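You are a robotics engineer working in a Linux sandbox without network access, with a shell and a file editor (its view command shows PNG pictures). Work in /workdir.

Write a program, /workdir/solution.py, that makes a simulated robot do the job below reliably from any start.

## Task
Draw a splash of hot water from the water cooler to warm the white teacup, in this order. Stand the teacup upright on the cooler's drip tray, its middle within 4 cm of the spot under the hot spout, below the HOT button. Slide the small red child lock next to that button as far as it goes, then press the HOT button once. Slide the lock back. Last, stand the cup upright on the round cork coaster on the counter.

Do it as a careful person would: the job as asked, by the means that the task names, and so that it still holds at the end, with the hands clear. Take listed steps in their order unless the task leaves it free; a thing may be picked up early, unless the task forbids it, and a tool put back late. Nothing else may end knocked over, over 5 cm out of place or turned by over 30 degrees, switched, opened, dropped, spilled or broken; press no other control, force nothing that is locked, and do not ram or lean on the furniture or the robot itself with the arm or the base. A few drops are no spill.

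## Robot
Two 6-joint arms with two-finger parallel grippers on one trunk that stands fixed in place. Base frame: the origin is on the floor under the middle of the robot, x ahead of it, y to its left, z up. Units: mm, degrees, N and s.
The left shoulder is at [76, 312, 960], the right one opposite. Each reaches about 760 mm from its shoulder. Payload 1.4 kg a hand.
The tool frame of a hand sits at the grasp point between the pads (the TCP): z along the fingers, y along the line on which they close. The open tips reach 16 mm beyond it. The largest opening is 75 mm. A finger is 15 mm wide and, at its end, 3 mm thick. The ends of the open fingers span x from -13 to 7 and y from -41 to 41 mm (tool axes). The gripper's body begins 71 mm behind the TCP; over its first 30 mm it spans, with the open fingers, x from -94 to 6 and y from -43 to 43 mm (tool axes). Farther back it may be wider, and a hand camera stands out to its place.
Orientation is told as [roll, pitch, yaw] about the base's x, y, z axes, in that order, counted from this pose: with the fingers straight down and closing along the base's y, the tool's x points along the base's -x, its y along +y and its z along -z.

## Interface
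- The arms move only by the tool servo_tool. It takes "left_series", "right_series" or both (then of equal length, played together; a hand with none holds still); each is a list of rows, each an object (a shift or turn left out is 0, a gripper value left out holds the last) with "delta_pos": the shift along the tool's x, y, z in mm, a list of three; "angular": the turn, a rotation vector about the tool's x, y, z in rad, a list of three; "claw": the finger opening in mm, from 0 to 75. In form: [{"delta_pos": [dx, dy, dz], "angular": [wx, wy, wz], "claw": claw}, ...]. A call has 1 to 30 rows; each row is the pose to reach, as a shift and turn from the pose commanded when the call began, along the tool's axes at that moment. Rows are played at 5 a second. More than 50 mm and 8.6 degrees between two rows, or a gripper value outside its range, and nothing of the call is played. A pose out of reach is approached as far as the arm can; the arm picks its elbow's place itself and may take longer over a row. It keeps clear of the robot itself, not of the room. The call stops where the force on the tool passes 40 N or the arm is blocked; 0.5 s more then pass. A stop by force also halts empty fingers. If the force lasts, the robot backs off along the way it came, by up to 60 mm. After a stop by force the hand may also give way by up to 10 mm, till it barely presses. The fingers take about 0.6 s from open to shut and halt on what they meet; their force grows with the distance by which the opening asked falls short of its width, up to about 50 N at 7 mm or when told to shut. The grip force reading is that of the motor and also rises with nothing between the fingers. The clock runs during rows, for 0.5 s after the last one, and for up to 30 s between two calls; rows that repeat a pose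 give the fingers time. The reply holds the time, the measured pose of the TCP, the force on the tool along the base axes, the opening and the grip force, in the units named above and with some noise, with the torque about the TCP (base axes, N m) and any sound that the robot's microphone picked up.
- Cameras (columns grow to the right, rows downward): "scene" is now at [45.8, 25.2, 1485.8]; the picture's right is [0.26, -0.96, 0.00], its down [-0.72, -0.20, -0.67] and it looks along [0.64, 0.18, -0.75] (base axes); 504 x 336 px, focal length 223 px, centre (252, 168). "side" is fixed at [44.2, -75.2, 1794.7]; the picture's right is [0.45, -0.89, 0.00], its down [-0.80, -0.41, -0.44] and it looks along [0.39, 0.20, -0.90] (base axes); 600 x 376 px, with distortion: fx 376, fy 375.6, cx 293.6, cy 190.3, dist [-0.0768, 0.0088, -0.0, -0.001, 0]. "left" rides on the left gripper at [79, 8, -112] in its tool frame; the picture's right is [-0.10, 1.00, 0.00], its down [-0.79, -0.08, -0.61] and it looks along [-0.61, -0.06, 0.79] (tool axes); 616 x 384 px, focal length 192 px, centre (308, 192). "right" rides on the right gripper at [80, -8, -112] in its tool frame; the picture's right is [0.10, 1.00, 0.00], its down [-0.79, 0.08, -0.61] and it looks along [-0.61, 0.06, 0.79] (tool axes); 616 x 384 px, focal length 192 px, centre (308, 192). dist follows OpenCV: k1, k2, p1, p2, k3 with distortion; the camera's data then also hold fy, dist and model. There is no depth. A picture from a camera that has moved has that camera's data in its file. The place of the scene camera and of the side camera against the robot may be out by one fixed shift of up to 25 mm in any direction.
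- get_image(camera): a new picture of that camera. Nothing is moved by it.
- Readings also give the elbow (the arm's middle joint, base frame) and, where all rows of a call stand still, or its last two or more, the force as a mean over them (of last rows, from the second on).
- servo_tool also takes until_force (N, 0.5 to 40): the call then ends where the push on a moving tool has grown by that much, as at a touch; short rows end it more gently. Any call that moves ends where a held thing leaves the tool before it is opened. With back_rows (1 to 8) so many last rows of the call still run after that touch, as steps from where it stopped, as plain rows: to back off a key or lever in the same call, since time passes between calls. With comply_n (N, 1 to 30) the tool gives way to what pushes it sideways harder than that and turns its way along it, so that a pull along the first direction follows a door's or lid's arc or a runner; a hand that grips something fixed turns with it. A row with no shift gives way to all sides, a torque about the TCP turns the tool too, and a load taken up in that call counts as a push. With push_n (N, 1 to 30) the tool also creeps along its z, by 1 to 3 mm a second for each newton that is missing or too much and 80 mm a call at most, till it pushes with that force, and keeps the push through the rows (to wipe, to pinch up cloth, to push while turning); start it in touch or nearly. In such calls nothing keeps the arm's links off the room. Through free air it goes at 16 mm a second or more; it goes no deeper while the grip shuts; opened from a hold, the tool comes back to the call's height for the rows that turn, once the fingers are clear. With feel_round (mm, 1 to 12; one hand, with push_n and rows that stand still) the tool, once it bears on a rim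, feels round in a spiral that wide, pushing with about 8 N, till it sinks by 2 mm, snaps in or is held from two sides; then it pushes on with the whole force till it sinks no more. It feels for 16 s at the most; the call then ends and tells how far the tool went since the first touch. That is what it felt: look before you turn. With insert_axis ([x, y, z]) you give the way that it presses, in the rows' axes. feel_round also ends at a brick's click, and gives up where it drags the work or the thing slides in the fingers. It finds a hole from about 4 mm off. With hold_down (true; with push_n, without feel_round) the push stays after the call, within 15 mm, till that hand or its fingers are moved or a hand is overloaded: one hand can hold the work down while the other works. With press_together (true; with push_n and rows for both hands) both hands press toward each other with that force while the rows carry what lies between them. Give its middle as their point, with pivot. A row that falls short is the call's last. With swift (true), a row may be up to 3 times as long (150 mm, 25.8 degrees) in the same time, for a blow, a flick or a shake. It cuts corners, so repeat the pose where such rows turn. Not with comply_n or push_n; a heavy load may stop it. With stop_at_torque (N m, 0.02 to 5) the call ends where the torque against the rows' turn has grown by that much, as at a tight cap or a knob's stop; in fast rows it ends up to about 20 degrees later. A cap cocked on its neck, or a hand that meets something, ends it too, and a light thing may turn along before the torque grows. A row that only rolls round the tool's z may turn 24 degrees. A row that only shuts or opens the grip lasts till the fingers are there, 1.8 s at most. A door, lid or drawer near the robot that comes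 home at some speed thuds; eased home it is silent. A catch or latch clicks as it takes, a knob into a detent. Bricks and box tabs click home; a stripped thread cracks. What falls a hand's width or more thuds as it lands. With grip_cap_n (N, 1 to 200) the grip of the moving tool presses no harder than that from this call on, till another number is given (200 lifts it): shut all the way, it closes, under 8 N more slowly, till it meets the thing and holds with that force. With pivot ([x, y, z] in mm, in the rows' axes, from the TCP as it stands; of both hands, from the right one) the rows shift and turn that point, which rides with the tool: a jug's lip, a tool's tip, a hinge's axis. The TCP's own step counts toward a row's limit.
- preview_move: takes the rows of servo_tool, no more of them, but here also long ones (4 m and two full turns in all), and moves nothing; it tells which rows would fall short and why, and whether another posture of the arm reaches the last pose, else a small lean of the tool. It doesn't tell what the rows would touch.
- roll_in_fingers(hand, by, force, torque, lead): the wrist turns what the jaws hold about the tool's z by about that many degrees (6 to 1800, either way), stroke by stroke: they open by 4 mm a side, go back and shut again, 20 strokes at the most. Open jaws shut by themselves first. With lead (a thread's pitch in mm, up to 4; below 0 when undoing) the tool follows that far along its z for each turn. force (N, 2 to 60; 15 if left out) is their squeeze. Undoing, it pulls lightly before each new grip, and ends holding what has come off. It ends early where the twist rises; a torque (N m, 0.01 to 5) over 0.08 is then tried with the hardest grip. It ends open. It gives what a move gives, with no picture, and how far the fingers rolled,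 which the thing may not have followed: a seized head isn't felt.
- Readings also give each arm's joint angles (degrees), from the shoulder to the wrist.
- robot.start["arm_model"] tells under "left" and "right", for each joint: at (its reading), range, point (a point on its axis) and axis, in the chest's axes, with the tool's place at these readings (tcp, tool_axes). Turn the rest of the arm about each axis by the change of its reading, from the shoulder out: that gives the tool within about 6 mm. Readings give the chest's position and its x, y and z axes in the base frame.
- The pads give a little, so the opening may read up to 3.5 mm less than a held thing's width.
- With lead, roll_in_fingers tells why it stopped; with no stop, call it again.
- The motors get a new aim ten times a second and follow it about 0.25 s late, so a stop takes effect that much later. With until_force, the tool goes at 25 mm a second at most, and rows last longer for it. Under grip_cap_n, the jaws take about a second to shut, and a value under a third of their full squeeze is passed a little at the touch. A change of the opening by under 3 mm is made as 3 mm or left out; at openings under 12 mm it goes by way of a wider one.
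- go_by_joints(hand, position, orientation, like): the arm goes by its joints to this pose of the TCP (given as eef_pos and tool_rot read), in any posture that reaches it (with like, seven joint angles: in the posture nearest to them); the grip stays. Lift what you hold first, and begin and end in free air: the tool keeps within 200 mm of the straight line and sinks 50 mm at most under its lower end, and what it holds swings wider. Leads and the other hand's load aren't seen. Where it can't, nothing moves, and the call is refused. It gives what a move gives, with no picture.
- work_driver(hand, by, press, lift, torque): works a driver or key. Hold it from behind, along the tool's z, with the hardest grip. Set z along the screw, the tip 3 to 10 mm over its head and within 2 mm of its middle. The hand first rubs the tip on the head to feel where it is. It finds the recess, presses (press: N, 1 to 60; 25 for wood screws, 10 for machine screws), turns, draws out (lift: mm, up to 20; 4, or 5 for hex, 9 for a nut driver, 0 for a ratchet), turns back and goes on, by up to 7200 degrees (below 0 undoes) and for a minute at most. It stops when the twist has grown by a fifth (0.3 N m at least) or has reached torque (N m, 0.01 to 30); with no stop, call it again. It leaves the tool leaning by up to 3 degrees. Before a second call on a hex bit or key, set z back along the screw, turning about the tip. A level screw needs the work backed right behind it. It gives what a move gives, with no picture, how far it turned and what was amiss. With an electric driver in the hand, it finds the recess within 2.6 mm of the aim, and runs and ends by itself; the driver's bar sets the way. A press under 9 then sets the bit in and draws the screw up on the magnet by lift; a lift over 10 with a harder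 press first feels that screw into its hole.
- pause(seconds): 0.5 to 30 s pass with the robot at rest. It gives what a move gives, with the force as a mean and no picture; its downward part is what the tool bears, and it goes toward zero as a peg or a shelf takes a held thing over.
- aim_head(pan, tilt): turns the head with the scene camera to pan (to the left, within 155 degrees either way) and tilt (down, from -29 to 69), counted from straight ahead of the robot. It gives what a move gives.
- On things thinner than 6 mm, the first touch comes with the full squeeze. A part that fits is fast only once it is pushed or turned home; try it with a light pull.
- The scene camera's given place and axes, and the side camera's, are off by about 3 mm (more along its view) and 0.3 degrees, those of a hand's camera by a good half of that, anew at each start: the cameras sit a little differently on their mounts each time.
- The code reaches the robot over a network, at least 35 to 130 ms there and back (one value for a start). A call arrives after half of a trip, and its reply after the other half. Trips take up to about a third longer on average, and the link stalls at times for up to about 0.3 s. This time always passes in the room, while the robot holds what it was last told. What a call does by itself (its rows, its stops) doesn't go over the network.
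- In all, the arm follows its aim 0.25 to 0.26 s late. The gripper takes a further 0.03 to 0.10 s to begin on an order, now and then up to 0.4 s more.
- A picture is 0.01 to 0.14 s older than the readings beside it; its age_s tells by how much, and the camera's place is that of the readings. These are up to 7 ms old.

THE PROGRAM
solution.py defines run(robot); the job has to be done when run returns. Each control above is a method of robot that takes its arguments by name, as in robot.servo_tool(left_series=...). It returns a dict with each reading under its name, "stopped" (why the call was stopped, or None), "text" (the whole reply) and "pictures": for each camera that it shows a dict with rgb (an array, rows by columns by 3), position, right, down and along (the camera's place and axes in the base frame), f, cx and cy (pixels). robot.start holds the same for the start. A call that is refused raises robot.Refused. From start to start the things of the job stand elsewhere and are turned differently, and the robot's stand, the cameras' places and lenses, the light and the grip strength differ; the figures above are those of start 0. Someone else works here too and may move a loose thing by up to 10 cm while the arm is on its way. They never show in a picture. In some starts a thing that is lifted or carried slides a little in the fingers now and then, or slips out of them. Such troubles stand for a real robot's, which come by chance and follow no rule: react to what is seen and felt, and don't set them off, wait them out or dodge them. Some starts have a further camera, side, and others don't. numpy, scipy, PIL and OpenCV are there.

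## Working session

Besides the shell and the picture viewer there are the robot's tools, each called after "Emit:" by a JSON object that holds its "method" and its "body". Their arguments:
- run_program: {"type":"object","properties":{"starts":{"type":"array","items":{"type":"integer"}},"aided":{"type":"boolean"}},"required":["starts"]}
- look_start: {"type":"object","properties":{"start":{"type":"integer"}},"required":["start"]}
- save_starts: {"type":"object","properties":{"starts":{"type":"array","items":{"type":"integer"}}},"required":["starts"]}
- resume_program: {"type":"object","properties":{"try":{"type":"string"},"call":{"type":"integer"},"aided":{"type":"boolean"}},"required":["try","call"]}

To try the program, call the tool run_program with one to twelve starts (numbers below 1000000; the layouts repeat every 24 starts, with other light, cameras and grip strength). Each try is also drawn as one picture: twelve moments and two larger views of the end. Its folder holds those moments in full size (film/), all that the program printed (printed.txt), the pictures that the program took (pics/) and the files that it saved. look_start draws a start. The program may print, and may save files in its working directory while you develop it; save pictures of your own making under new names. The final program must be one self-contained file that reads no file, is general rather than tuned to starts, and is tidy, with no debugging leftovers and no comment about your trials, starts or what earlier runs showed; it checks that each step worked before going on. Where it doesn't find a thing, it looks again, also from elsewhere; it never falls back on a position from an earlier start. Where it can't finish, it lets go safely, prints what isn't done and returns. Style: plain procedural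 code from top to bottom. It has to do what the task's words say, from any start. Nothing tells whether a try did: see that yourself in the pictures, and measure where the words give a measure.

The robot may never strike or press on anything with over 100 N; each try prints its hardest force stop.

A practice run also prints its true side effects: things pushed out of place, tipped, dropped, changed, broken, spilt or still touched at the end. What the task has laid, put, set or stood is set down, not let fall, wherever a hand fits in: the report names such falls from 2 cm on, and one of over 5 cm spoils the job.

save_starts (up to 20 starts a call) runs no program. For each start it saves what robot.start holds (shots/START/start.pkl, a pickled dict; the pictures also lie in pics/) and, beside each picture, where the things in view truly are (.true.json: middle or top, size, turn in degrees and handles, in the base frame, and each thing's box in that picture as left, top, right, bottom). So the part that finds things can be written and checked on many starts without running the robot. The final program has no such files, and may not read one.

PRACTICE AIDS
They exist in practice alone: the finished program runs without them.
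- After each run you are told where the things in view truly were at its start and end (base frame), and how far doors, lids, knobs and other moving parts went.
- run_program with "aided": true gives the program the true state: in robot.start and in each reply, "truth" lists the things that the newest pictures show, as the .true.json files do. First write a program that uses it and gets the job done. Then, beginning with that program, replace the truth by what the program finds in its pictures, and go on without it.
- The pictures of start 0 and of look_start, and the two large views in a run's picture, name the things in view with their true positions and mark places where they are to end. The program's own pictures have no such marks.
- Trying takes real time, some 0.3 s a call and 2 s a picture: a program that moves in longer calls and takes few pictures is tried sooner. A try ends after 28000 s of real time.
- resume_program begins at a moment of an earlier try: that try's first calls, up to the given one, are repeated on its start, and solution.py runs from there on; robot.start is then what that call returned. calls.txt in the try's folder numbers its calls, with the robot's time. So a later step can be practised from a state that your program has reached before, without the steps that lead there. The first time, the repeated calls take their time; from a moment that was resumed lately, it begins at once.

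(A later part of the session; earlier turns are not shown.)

View /workdir/view/m0.png

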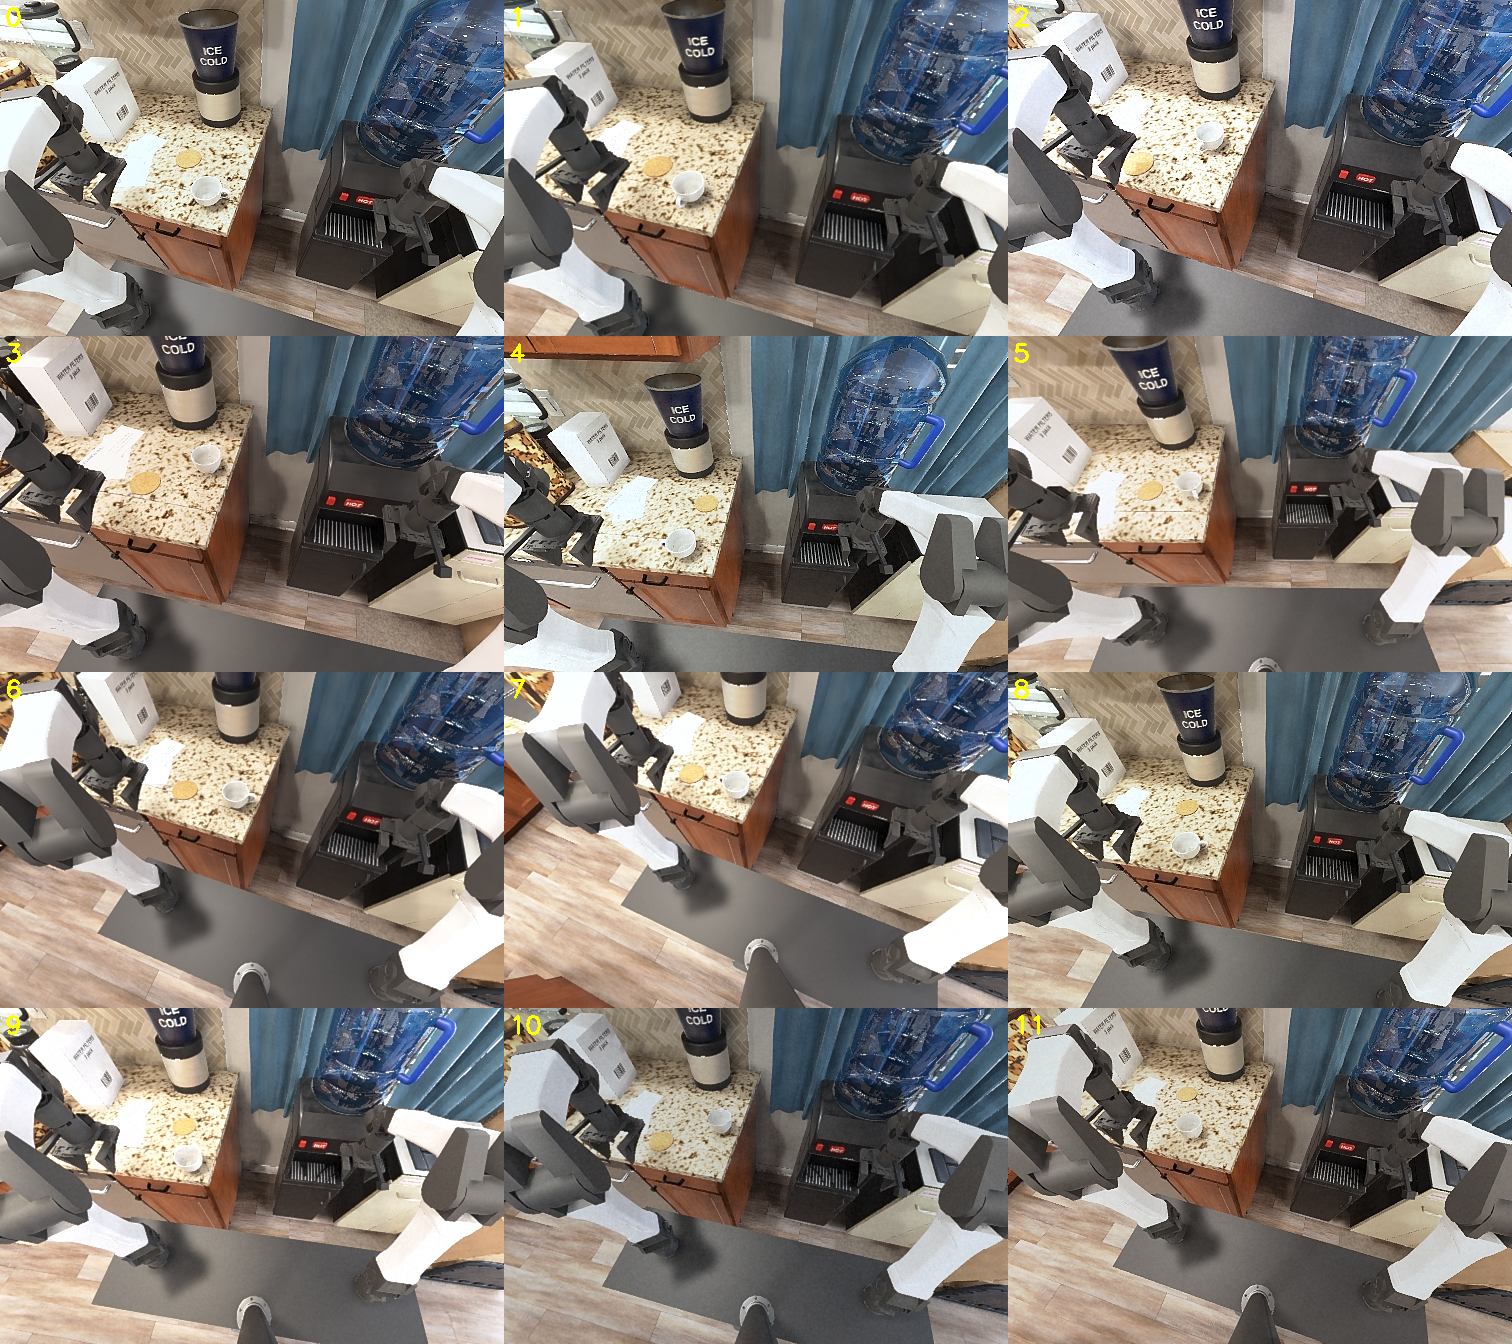

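View /workdir/view/s0.png

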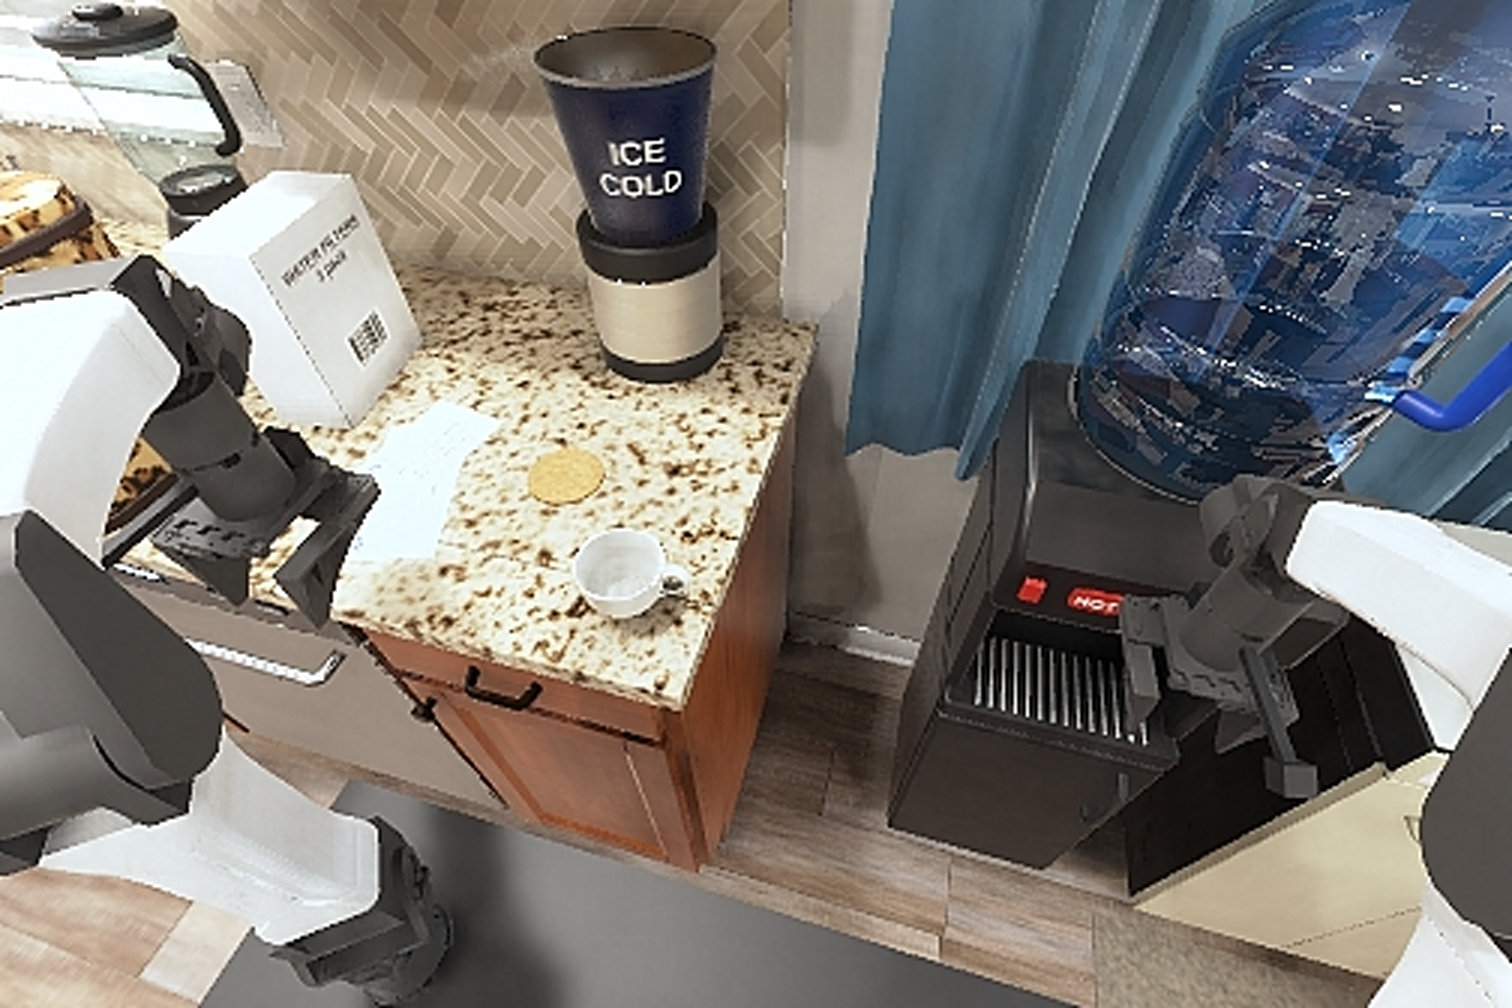

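View /workdir/view/m1.png

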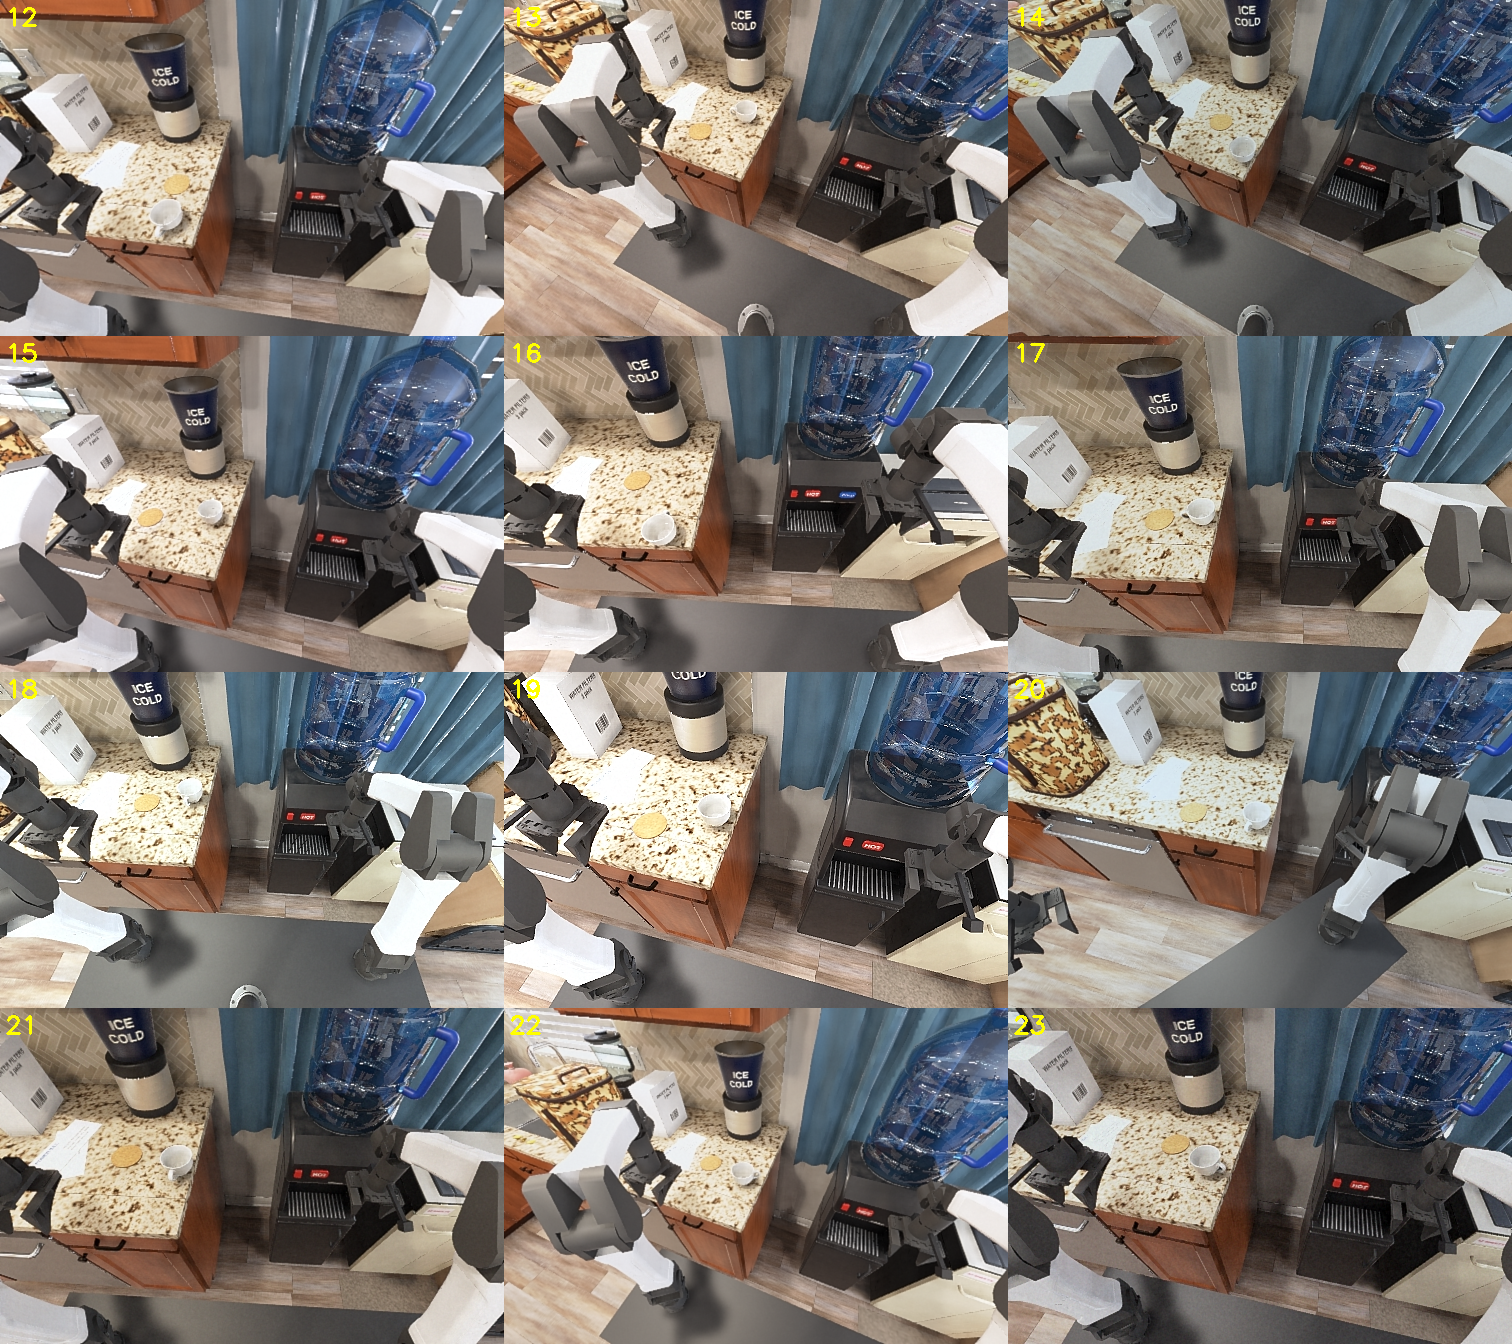

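Emit:
{"method": "look_start", "body": {"start": 20}}

```text
clock: 0.0
left_eef_pos: [397.7, 302.5, 885.1]
left_tool_rot: [0.4, -0.2, -0.1]
left_contact_force: [0.0, 1.4, 0.1]
left_moment: [0.01, 0.0, 0.03]
left_opening: 75.0
left_grip_force: 0.0
left_joint angles: [-0.2, 26.7, 0.0, 93.2, 59.9, 90.3, -0.4]
left_elbow: [199.0, 299.9, 1196.2]
right_eef_pos: [160.9, -536.1, 883.1]
right_tool_rot: [-0.1, -0.2, -0.1]
right_contact_force: [0.4, -0.7, 0.2]
right_moment: [-0.01, 0.0, 0.0]
right_opening: 75.0
right_grip_force: 0.0
right_joint angles: [-58.5, 5.4, 0.0, 121.6, 52.9, 89.9, -58.5]
right_elbow: [82.9, -338.0, 1223.0]
chest position: [0.0, -0.1, 960.1]
chest axes: [[1.0, 0.0, 0.0], [0.0, 1.0, 0.0], [0.0, 0.0, 1.0]]
head pan, tilt: [-31.5, 53.7]
pictures: runs/004_start20/pics/000_scene.png, runs/004_start20/pics/000_right.png, runs/004_start20/pics/000_left.png, runs/004_start20/pics/000_side.png
```

View /workdir/runs/004_start20/pics/000_side.png

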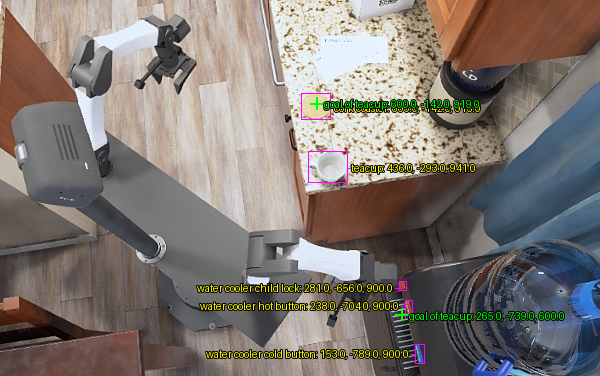

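View /workdir/runs/004_start20/pics/000_right.png

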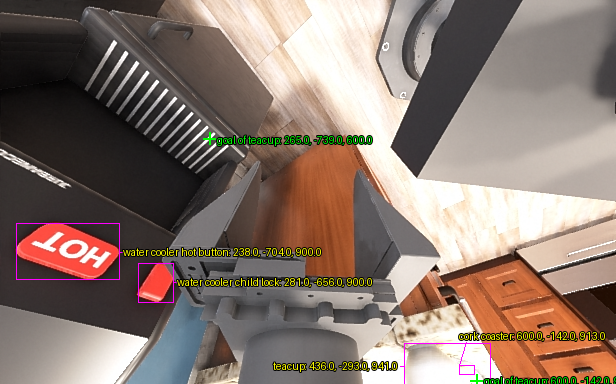

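```bash
cd /workdir; mkdir -p dev; cat > dev/base.py <<'E'
import pickle
import numpy as np
import cv2
from scipy.spatial.transform import Rotation as Rot

DOWN = np.diag([-1.0, 1.0, -1.0])
UP = np.array([0, 0, 1.0])
def rot_of(rpy): return Rot.from_euler('xyz', rpy, degrees=True).as_matrix() @ DOWN
def rpy_of(R): return Rot.from_matrix(R @ DOWN).as_euler('xyz', degrees=True)
def aim(yaw, tilt, roll=0):
    return Rot.from_euler('ZXY', [yaw, roll, -tilt], degrees=True).as_matrix() @ DOWN

class Bot:
    def __init__(s, robot):
        s.r = robot; s.last = dict(robot.start); s.log = []
    def upd(s, rep):
        s.last.update(rep); return rep
    def pose(s, h):
        return np.array(s.last[h + '_eef_pos'], float), rot_of(s.last[h + '_tool_rot'])
    def move(s, h, p, R=None, step=30, astep=6, claw=None, hold=0, **kw):
        p0, R0 = s.pose(h)
        R = R0 if R is None else R
        d = R0.T @ (np.array(p, float) - p0); w = Rot.from_matrix(R0.T @ R).as_rotvec()
        n = int(min(30 - hold, max(1, np.ceil(np.linalg.norm(d) / step), np.ceil(np.degrees(np.linalg.norm(w)) / astep))))
        rows = [dict(delta_pos=(d * k / n).tolist(), angular=(w * k / n).tolist()) for k in list(range(1, n + 1)) + [n] * hold]
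        if claw is not None: rows[0]['claw'] = claw
        rep = s.upd(s.r.servo_tool(**{h + '_series': rows}, **kw))
        p1, R1 = s.pose(h)
        print('move', h, np.round(p), '->', p1, 'aerr', np.round(np.degrees(Rot.from_matrix(R1 @ R.T).as_rotvec()), 1), 'F', rep[h + '_contact_force'], rep['stopped'], 'q', rep[h + '_joint angles'])
        return rep
    def claw(s, h, w, n=4, **kw):
        rep = s.upd(s.r.servo_tool(**{h + '_series': [dict(claw=w)] * n}, **kw))
        print('claw', h, w, rep[h + '_opening'], rep[h + '_grip_force'], rep[h + '_contact_force'], rep['stopped'])
        return rep
    def pic(s, cam, tag=''):
        rep = s.upd(s.r.get_image(camera=cam))
        s.log.append(dict(tag=tag, cam=cam, rep=rep, last={k: v for k, v in s.last.items() if k not in ('pictures', 'text')}))
        pickle.dump(s.log, open('log.pkl', 'wb'))
        return rep['pictures'][cam]
E
cat > dev/e1.py <<'E'
def run(robot):
    b = Bot(robot)
    T = {t['name']: t for t in robot.start['truth']} if isinstance(robot.start['truth'], list) else robot.start['truth']
    print(type(robot.start['truth']), str(robot.start['truth'])[:600])
    cup = np.array([379., 300, 972]); hot = np.array([513., -180, 900])
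    r = b.move('right', [380, -200, 850], aim(0, 20)); print(r['text']); print(r.keys(), r['pictures'].keys())
    b.pic('right')
    for p, yaw, tilt in [([430, -200, 850], 0, 45), ([430, -200, 750], 0, 45), ([460, -200, 680], 0, 50), ([460, -180, 880], 0, 60), ([440, -150, 900], 10, 80),([400, -60, 850], -10, 45),([400, -330, 850], 20, 45)]:
        b.move('right', p, aim(yaw, tilt)); b.move('right', p, aim(yaw, tilt))
        b.pic('right')
    b.pic('scene'); b.pic('side')
    for p, yaw, tilt in [([300, 300, 1050], 0, 0), ([330, 300, 1020], 0, 20), ([320, 300, 990], 0, 45), ([330, 370, 990], -40, 45), ([330, 370, 990], -50, 60), ([379, 343, 1010], 0, 30)]:
        b.move('left', p, aim(yaw, tilt)); b.move('left', p, aim(yaw, tilt))
        b.pic('left')
    b.pic('scene'); b.pic('side')
    print(b.log[-1]['rep'].keys())
E
cat dev/base.py dev/e1.py > solution.py
```

```text
(no output)
```

Emit:
{"method": "run_program", "body": {"starts": [1], "aided": true}}

```text
start 1: the program ran to its end; ended at 36 s after 45 calls; force stops 0; side effects: none; picture: runs/005_start1/film.png
truly, at the start (base frame, mm): teacup middle [379.0, 300.0, 941.0], turned 178.0 degrees; tray under the hot spout top [585.0, -180.0, 600.0], turned -90.0 degrees; water cooler child lock middle [512.0, -115.0, 900.0], slid to -0.0 (shut 0.0, open 22.0); water cooler hot button middle [516.0, -180.0, 900.0], slid to -0.0 (shut 0.0, open 3.0); cork coaster middle [469.0, 456.0, 913.0], turned 37.0 degrees; water cooler cold button middle [516.0, -300.0, 900.0], slid to -0.0 (shut 0.0, open 3.0); dishwasher start button middle [316.0, 731.0, 815.0], slid to -0.0 (shut 0.0, open 3.0); water bill envelope middle [510.0, 666.0, 911.0], turned 20.0 degrees; end cabinet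 drawer middle [518.0, 429.0, 776.0], slid to 0.0 (shut 0.0, open 420.0); power bill envelope middle [540.0, 686.0, 914.0], turned -10.0 degrees; dishwasher cancel button middle [316.0, 801.0, 815.0], slid to -0.0 (shut 0.0, open 3.0); empty five-gallon jug middle [690.0, -250.0, 1242.0], turned 0.0 degrees
truly, at the end (base frame, mm): teacup middle [379.0, 300.0, 941.0], turned 178.0 degrees; tray under the hot spout top [585.0, -180.0, 600.0], turned -90.0 degrees; water cooler child lock middle [512.0, -115.0, 900.0], slid to -0.0 (shut 0.0, open 22.0); water cooler hot button middle [516.0, -180.0, 900.0], slid to -0.0 (shut 0.0, open 3.0); cork coaster middle [469.0, 456.0, 913.0], turned 37.0 degrees; water cooler cold button middle [516.0, -300.0, 900.0], slid to -0.0 (shut 0.0, open 3.0); end cabinet drawer middle [518.0, 429.0, 776.0], slid to 0.0 (shut 0.0, open 420.0); water bill envelope middle [510.0, 666.0, 911.0], turned 20.0 degrees; power bill envelope middle [540.0, 686.0, 914.0], turned -10.0 degrees; dishwasher start button middle [316.0, 731.0, 815.0], slid to -0.0 (shut 0.0, open 3.0); steel canister middle [810.0, 410.0, 985.0], turned -90.0 degrees; canister lid middle [810.0, 410.0, 1082.0], turned 0.0 degrees
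truly, parts that move: water cooler child lock slides from 0 (shut) to 22 (open) mm: -0 at the start, -0 to -0 on the way, -0 at the end; water cooler hot button slides from 0 (shut) to 3 (open) mm: -0 at the start, -0 to -0 on the way, -0 at the end; water cooler cold button slides from 0 (shut) to 3 (open) mm: -0 at the start, -0 to -0 on the way, -0 at the end; dishwasher start button slides from 0 (shut) to 3 (open) mm: -0 at the start, -0 to -0 on the way, -0 at the end; end cabinet drawer slides from 0 (shut) to 420 (open) mm: 0 at the start, 0 to 0 on the way, 0 at the end; dishwasher cancel button slides from 0 (shut) to 3 (open) mm: -0 at the start, -0 to -0 on the way, -0 at the end; water cooler door turns from 0 (shut) to 100 (open) degrees: 0 at the start, 0 to 0 on the way, 0 at the end
6.0, -68.7, 108.8, 3.4]
move right [ 440 -150  900] -> [ 439.1 -148.6  899. ] aerr [-0.  -0.3  0. ] F [-0.4, -1.9, 3.6] None q [28.9, 14.4, 0.0, 156.4, -70.5, 108.6, 3.2]
move right [400 -60 850] -> [397.9 -59.5 848.4] aerr [-0.2 -0.1  0.7] F [-1.8, -5.0, -1.1] None q [45.3, 21.2, 0.0, 117.7, 11.2, 125.4, 44.8]
move right [400 -60 850] -> [398.8 -59.6 850. ] aerr [-0.2  0.2 -0. ] F [-2.5, -4.4, 0.5] None q [45.2, 21.4, 0.0, 116.8, 12.5, 125.5, 45.5]
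move right [ 400 -330  850] -> [ 400.2 -328.4  846.1] aerr [ 0.  -0.4 -0.4] F [-2.6, 1.3, 1.0] None q [-12.5, 2.7, 0.0, 144.5, -8.0, 67.9, -23.8]
move right [ 400 -330  850] -> [ 397.1 -329.6  845.5] aerr [0.2 1.2 0.3] F [-0.1, 1.5, -1.8] None q [-13.0, 3.0, 0.0, 143.2, -4.7, 67.3, -25.0]
move left [ 300  300 1050] -> [ 253.7  429.  1035.9] aerr [ 0.6 -0.4  0.2] F [2.5, 2.1, 1.5] None q [-28.3, 0.2, 0.0, 91.6, 87.6, 90.3, -28.1]
move left [ 300  300 1050] -> [ 261.3  411.8 1035.8] aerr [ 0.5 -0.5  0.2] F [1.8, 1.8, 0.4] None q [-24.4, 0.0, 0.0, 91.7, 87.6, 90.3, -24.2]
move left [ 330  300 1020] -> [ 327.8  299.2 1020.2] aerr [0.  0.2 0. ] F [0.6, 1.9, 0.6] None q [0.2, -9.0, 0.0, 103.6, 65.6, 90.0, 0.1]
move left [ 330  300 1020] -> [ 328.3  299.  1020.1] aerr [-0.1  0.1 -0. ] F [0.0, 0.7, 0.8] None q [0.1, -9.0, 0.0, 103.6, 65.5, 90.0, 0.1]
move left [320 300 990] -> [320.4 299.7 990.4] aerr [ 0.  -0.2  0. ] F [2.4, 0.5, 3.5] None q [0.1, -34.8, 0.0, 135.4, 34.3, 90.0, 0.0]
move left [320 300 990] -> [320.4 299.7 990.4] aerr [ 0.  -0.2  0. ] F [2.3, 0.6, 1.9] None q [0.0, -34.8, 0.0, 135.4, 34.3, 90.0, 0.1]
move left [330 370 990] -> [329.  370.8 986.8] aerr [0.8 0.3 0.4] F [-1.6, -3.3, -2.5] None q [-31.4, -12.5, 0.0, 118.7, 55.8, 48.8, -64.4]
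move left [330 370 990] -> [329.4 369.4 989.8] aerr [ 0.  -0.2 -0.2] F [-1.6, -5.2, -3.7] None q [-31.6, -12.2, 0.0, 118.0, 56.7, 47.7, -65.1]
move left [330 370 990] -> [328.4 369.3 989.9] aerr [-0.1  0.3 -0.5] F [-1.0, -4.8, -2.0] None q [-40.5, -3.2, 0.0, 115.7, 69.5, 30.2, -92.0]
move left [330 370 990] -> [329.9 370.2 990.5] aerr [-0.1  0.3 -0.1] F [-1.7, -3.6, -2.1] None q [-40.4, -3.3, 0.0, 115.6, 68.9, 30.1, -91.1]
move left [ 379  343 1010] -> [ 381.1  345.3 1010.7] aerr [-0.3 -1.3  0.2] F [-3.6, 0.4, -3.4] None q [-9.5, -7.3, 0.0, 107.1, 49.3, 85.0, -7.8]
move left [ 379  343 1010] -> [ 379.6  342.8 1010.9] aerr [ 0.2  0.1 -0. ] F [-2.8, -0.1, -2.3] None q [-8.7, -6.6, 0.0, 106.0, 50.9, 85.8, -7.7]
dict_keys(['stopped', 'text', 'taken', 'truth', 'pictures'])
```

```bash
cd /workdir; ls runs/005_start1 runs/005_start1/pics; head -c 3500 runs/005_start1/printed.txt; cat > dev/mont.py <<'E'
import sys,pickle,numpy as np,cv2
run=sys.argv[1]; idx=[int(a) for a in sys.argv[2].split(',')] if len(sys.argv)>2 and sys.argv[2]!='all' else None
cols=int(sys.argv[3]) if len(sys.argv)>3 else 3
sc=float(sys.argv[4]) if len(sys.argv)>4 else 1
log=pickle.load(open(f'{run}/log.pkl','rb'))
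ims=[]
for i,e in enumerate(log):
    if idx and i not in idx: continue
    im=e['rep']['pictures'][e['cam']]['rgb']
    if e['cam'] in('left','right'): im=im[::-1,::-1]
    im=cv2.resize(im,(int(616*sc),int(384*sc)),interpolation=cv2.INTER_CUBIC).copy()
    cv2.putText(im,f"{i} {e['cam']} {e['tag']}",(5,20),0,0.6,(255,255,0),2); ims.append(im)
while len(ims)%cols: ims.append(ims[0]*0)
cv2.imwrite('view/m.png',np.vstack([np.hstack(ims[i:i+cols]) for i in range(0,len(ims),cols)])[:,:,::-1])
E
python3 dev/mont.py runs/005_start1 0,1,2,3,4,5,6,7 2
```

```text
runs/005_start1:
calls.txt
film
film.png
log.pkl
pics
printed.txt
solution.py

runs/005_start1/pics:
000_left.json
000_left.png
000_right.json
000_right.png
000_scene.json
000_scene.png
000_side.json
000_side.png
002_right.json
002_right.png
005_right.json
005_right.png
009_right.json
009_right.png
012_right.json
012_right.png
016_right.json
016_right.png
019_right.json
019_right.png
023_right.json
023_right.png
026_right.json
026_right.png
027_scene.json
027_scene.png
028_side.json
028_side.png
031_left.json
031_left.png
034_left.json
034_left.png
038_left.json
038_left.png
041_left.json
041_left.png
045_left.json
045_left.png
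048_left.json
048_left.png
049_scene.json
049_scene.png
050_side.json
050_side.png
<class 'list'> [{'name': 'teacup', 'centre': [379.0, 300.0, 941.0], 'size': [112.0, 86.0, 62.0], 'yaw': 178.0, 'tilt': 0, 'foot_top_z': [910.0, 972.0], 'handles': [[327.0, 302.0, 950.0]]}, {'name': 'tray under the hot spout', 'top': [585.0, -180.0, 600.0], 'size': [90.0, 90.0], 'yaw': -90.0}, {'name': 'water cooler child lock', 'centre': [512.0, -115.0, 900.0], 'handles': [[508.0, -115.0, 900.0]], 'moves': 'slides', 'axis': [0.0, 0.0, 1.0], 'now': -0.0, 'shut_open': [0.0, 22.0]}, {'name': 'water cooler hot button', 'centre': [516.0, -180.0, 900.0], 'handles': [[513.0, -180.0, 900.0]], 'moves': 'slides', 'axi
move right [ 380 -200  850] -> [ 379.9 -200.7  850.4] aerr [0.1 0.6 0.2] F [2.1, -0.1, -0.3] None q [17.9, 13.0, 0.0, 120.6, 27.9, 95.7, 16.8]
clock: 1.4
left_eef_pos: [237.8, 463.5, 1035.2]
left_tool_rot: [0.8, -0.3, 0.3]
left_contact_force: [-0.1, 0.3, 0.3]
left_moment: [0.02, -0.02, 0.0]
left_opening: 74.9
left_grip_force: 0.0
left_joint angles: [-36.2, 1.2, 0.0, 90.7, 87.3, 90.5, -35.9]
left_elbow: [81.0, 314.8, 1224.0]
right_eef_pos: [379.9, -200.7, 850.4]
right_tool_rot: [0.1, -19.4, 0.2]
right_contact_force: [2.1, -0.1, -0.3]
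right_moment: [0.03, 0.07, 0.06]
right_opening: 74.9
right_grip_force: 0.1
right_joint angles: [17.9, 13.0, 0.0, 120.6, 27.9, 95.7, 16.8]
right_elbow: [135.1, -276.0, 1217.0]
right joints allow a turn about the tool's z of: [100.0, -140.0]
chest position: [-0.1, 0.1, 960.1]
chest axes: [[1.0, 0.0, 0.0], [0.0, 1.0, 0.0], [0.0, 0.0, 1.0]]
head pan, tilt: [14.9, 47.4]
dict_keys(['stopped', 'text', 'clock', 'left_eef_pos', 'left_tool_rot', 'left_contact_force', 'left_moment', 'left_opening', 'left_grip_force', 'left_joint angles', 'left_elbow', 'right_eef_pos', 'right_tool_rot', 'right_contact_force', 'right_moment', 'right_opening', 'right_grip_force', 'right_joint angles', 'right_elbow', "right joints allow a turn about the tool's z of", 'chest position', 'chest axes', 'head pan, tilt', 'truth', 'pictures']) dict_keys([])
move right [ 430 -200  850] -> [ 431.6 -199.9  851.5] aerr [ 0.5 -0.3 -0.4] F [0.6, -1.3, 0.6] None q [19.3, 9.1, 0.0, 136.3, -9.0, 103.6, 14.5]
move right [ 430 -200  850] -> [ 430.1 -199.7  850.5] aerr [-0.1 -0.4 -0.1] F [1.4, 0.3, 0.3] None q [19.6, 9.1, 0.0, 136.7, -9.4, 104.0, 14.0]
move right [ 430 -200  750] -> [ 430.9 -200.7  751.5] aerr [-0.2 -0.1 -0.1] F [-2.7, -0.3, 3.7] None q [19.4, 30.6, 0.0, 140.8, -34.9, 103.8, 13.9]
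move right [ 430 -200  750] -> [ 430.2 -200.2  749.6] aerr [-0.2 -0.1 -0. ] F [-0.2, -0.1, 3.7] None q [19.5, 31.0, 0.0, 140.9, -35.3, 103.9, 13.9]
move right [ 460 -200  680] -> [ 452.7 -200.1  678.8] aerr [0.1 0.4 0.5] F [-2.2, -0.5, 5.0] None q [18.6, 52.5, 0.0, 135.3, -56.0, 103.6, 12.0]
move right [ 460 -200  680] -> [ 463.8 -198.9  681.2] aerr [ 0.1 -0.7  0.2] F [-3.0, -0.2, 1.0] None q [18.4, 53.0, 0.0, 133.4, -55.7, 104.0, 11.9]
move right [ 460 -180  880] -> [ 461.4 -182.2  873.2] aerr [-0.4  1.4 -0.3] F [1.6, -0.9, -3.2] None q [22.9, 10.8, 0.0, 138.9, -26.1, 109.8, 12.3]
move right [ 460 -180  880] -> [ 462.4 -179.4  881.5] aerr [ 0.1 -0.1  0.1] F [2.3, 0.4, -1.6] None q [23.3, 9.5, 0.0, 139.2, -26.7, 110.0, 12.2]
move right [ 440 -150  900] -> [ 441.7 -151.8  906.1] aerr [ 0.3 -0.6 -0.7] F [0.1, -1.0, 3.0] None q [28.4, 12.6, 0.0, 156.0, -68.7, 108.8, 3.4]
move right [ 440 -150  900] -> [ 439.1 -148.6  899. ] aerr [-0.  -0.3  0. ] F [-0.4, -1.9, 3.6] None q [28.9, 14.4, 0.0, 156.4, -70.5, 108.6, 3.2]
move right [400 -60 850] -> [397.9 -59.5 848.4] 
```

View /workdir/view/m.png

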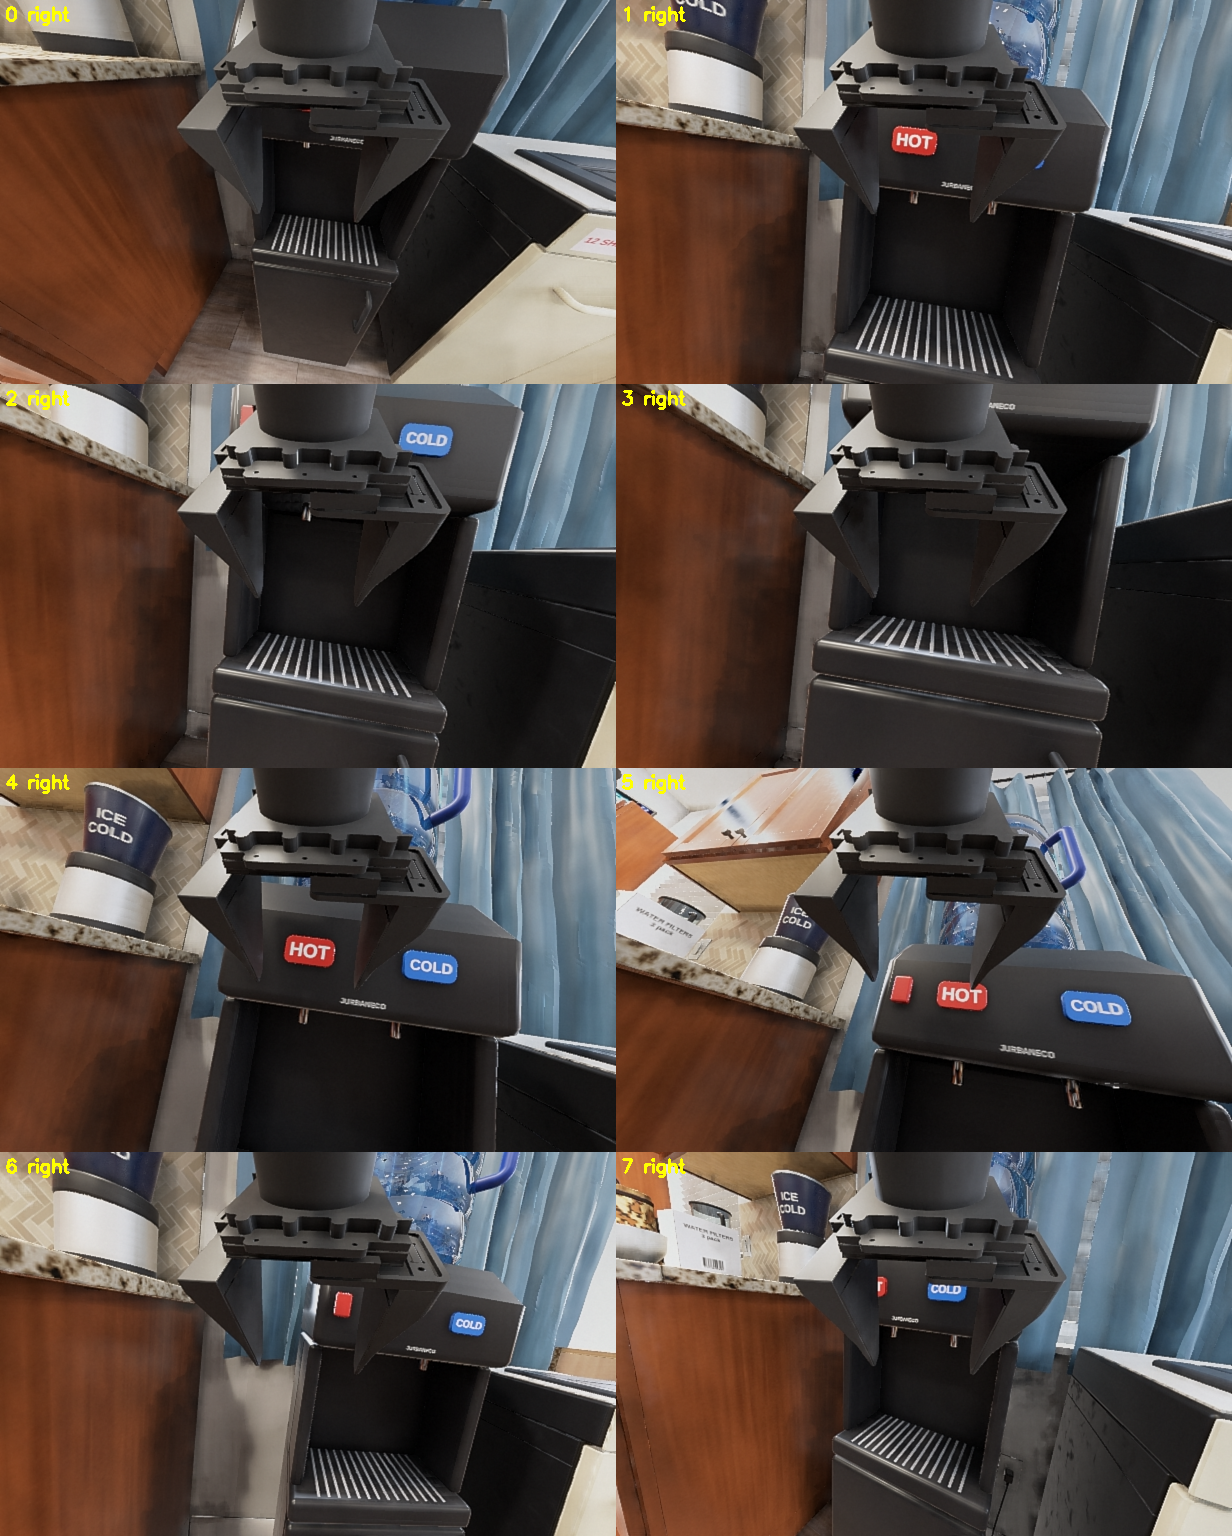

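```bash
cd /workdir; python3 dev/mont.py runs/005_start1 10,11,12,13,14,15,16,17 2; python3 - <<'E'
import pickle
log=pickle.load(open('runs/005_start1/log.pkl','rb'))
e=log[5]; print(e['rep']['taken']); print(e['rep']['text']); print([(t['name'],t.get('box')) for t in e['rep']['truth']]); print({k:v for k,v in e['rep']['pictures']['right'].items() if k!='rgb'})
E
```

```text
taken
[('teacup', None), ('tray under the hot spout', None), ('water cooler child lock', None), ('water cooler hot button', None), ('cork coaster', None), ('water cooler cold button', None), ('dishwasher start button', None), ('water bill envelope', None), ('end cabinet drawer', None), ('empty five-gallon jug', None), ('power bill envelope', None), ('dishwasher cancel button', None)]
{'position': array([ 318.1, -178.3,  840.4]), 'right': array([-0.1906,  0.9768, -0.0974]), 'down': array([-0.4769, -0.0053,  0.879 ]), 'along': array([0.8581, 0.214 , 0.4668]), 'f': 192.5, 'cx': 308.0, 'cy': 192.0, 'age_s': 0.043}
```

View /workdir/view/m.png

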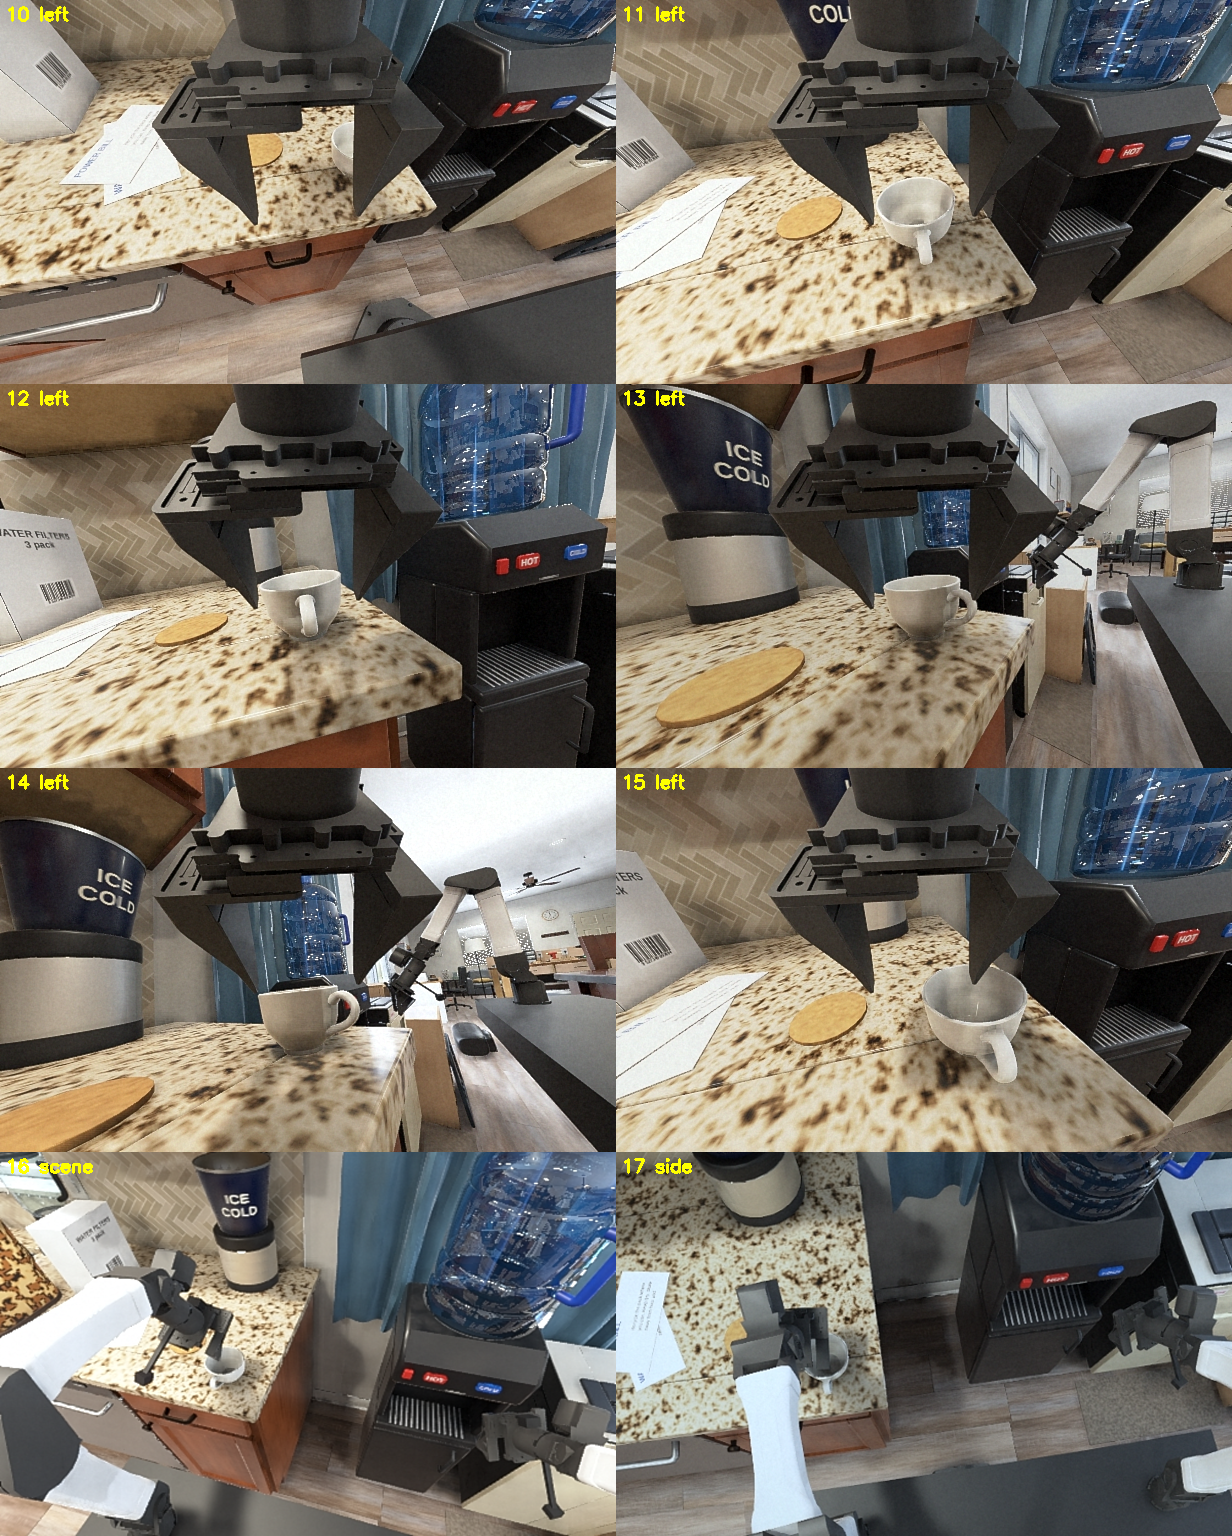

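```bash
cd /workdir; cat > dev/util.py <<'E'
import pickle,numpy as np,cv2
from scipy.spatial.transform import Rotation as Rot
def camR(p): return np.column_stack([p['right'],p['down'],p['along']])
def proj(p,X):
    c=(np.atleast_2d(X)-p['position'])@camR(p)
    return c[:,:2]/c[:,2:]*p['f']+[p['cx'],p['cy']]
def ray(p,uv):
    uv=np.atleast_2d(uv).astype(float)
    d=np.column_stack([(uv-[p['cx'],p['cy']])/p['f'],np.ones(len(uv))])@camR(p).T
    return d/np.linalg.norm(d,axis=1)[:,None]
def pics(run):
    log=pickle.load(open(f'{run}/log.pkl','rb'))
    return log,[e['rep']['pictures'][e['cam']] for e in log]
def level_view(p,target,f=900,size=(700,500),up=(0,0,1)):
    a=np.array(target,float)-p['position'];a/=np.linalg.norm(a)
    r=np.cross(a,up);r/=np.linalg.norm(r);d=np.cross(a,r)
    q=dict(position=p['position'],right=r,down=d,along=a,f=f,cx=size[0]/2,cy=size[1]/2)
    K=lambda c:np.array([[c['f'],0,c['cx']],[0,c['f'],c['cy']],[0,0,1]])
    H=K(q)@camR(q).T@camR(p)@np.linalg.inv(K(p))
    q['rgb']=cv2.warpPerspective(p['rgb'],H,size,flags=cv2.INTER_CUBIC)
    return q
def circle(c,r,n=60):
    t=np.linspace(0,2*np.pi,n,endpoint=False)
    return np.array(c)+r*np.column_stack([np.cos(t),np.sin(t),0*t])
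def dots(im,uv,col=(255,0,0),r=1):
    for u in uv:
        if np.all(np.abs(u)<1e4): cv2.circle(im,(int(round(u[0])),int(round(u[1]))),r,col,-1)
def save(ims,cols,name='view/m.png'):
    ims=list(ims)
    while len(ims)%cols: ims.append(ims[0]*0)
    cv2.imwrite(name,np.vstack([np.hstack(ims[i:i+cols]) for i in range(0,len(ims),cols)])[:,:,::-1])
E
python3 - <<'E'
import sys; sys.path.insert(0,'dev')
from util import *
log,P=pics('runs/005_start1')
ims=[]
for i in (11,13,14,15):
    q=level_view(P[i],[379,300,941]); im=q['rgb']
    dots(im,proj(q,circle([379,300,972],43))); dots(im,proj(q,circle([379,300,910],20)),(0,255,0)); dots(im,proj(q,[327,302,950]),(0,0,255),3)
    ims.append(im); print(P[i]['position'])
save(ims,2)
E
```

```text
[ 216.3  306.8 1098.5]
[ 231.6  462.1 1012.9]
[248.7 479.8 978. ]
[ 255.6  350.1 1068.3]
```

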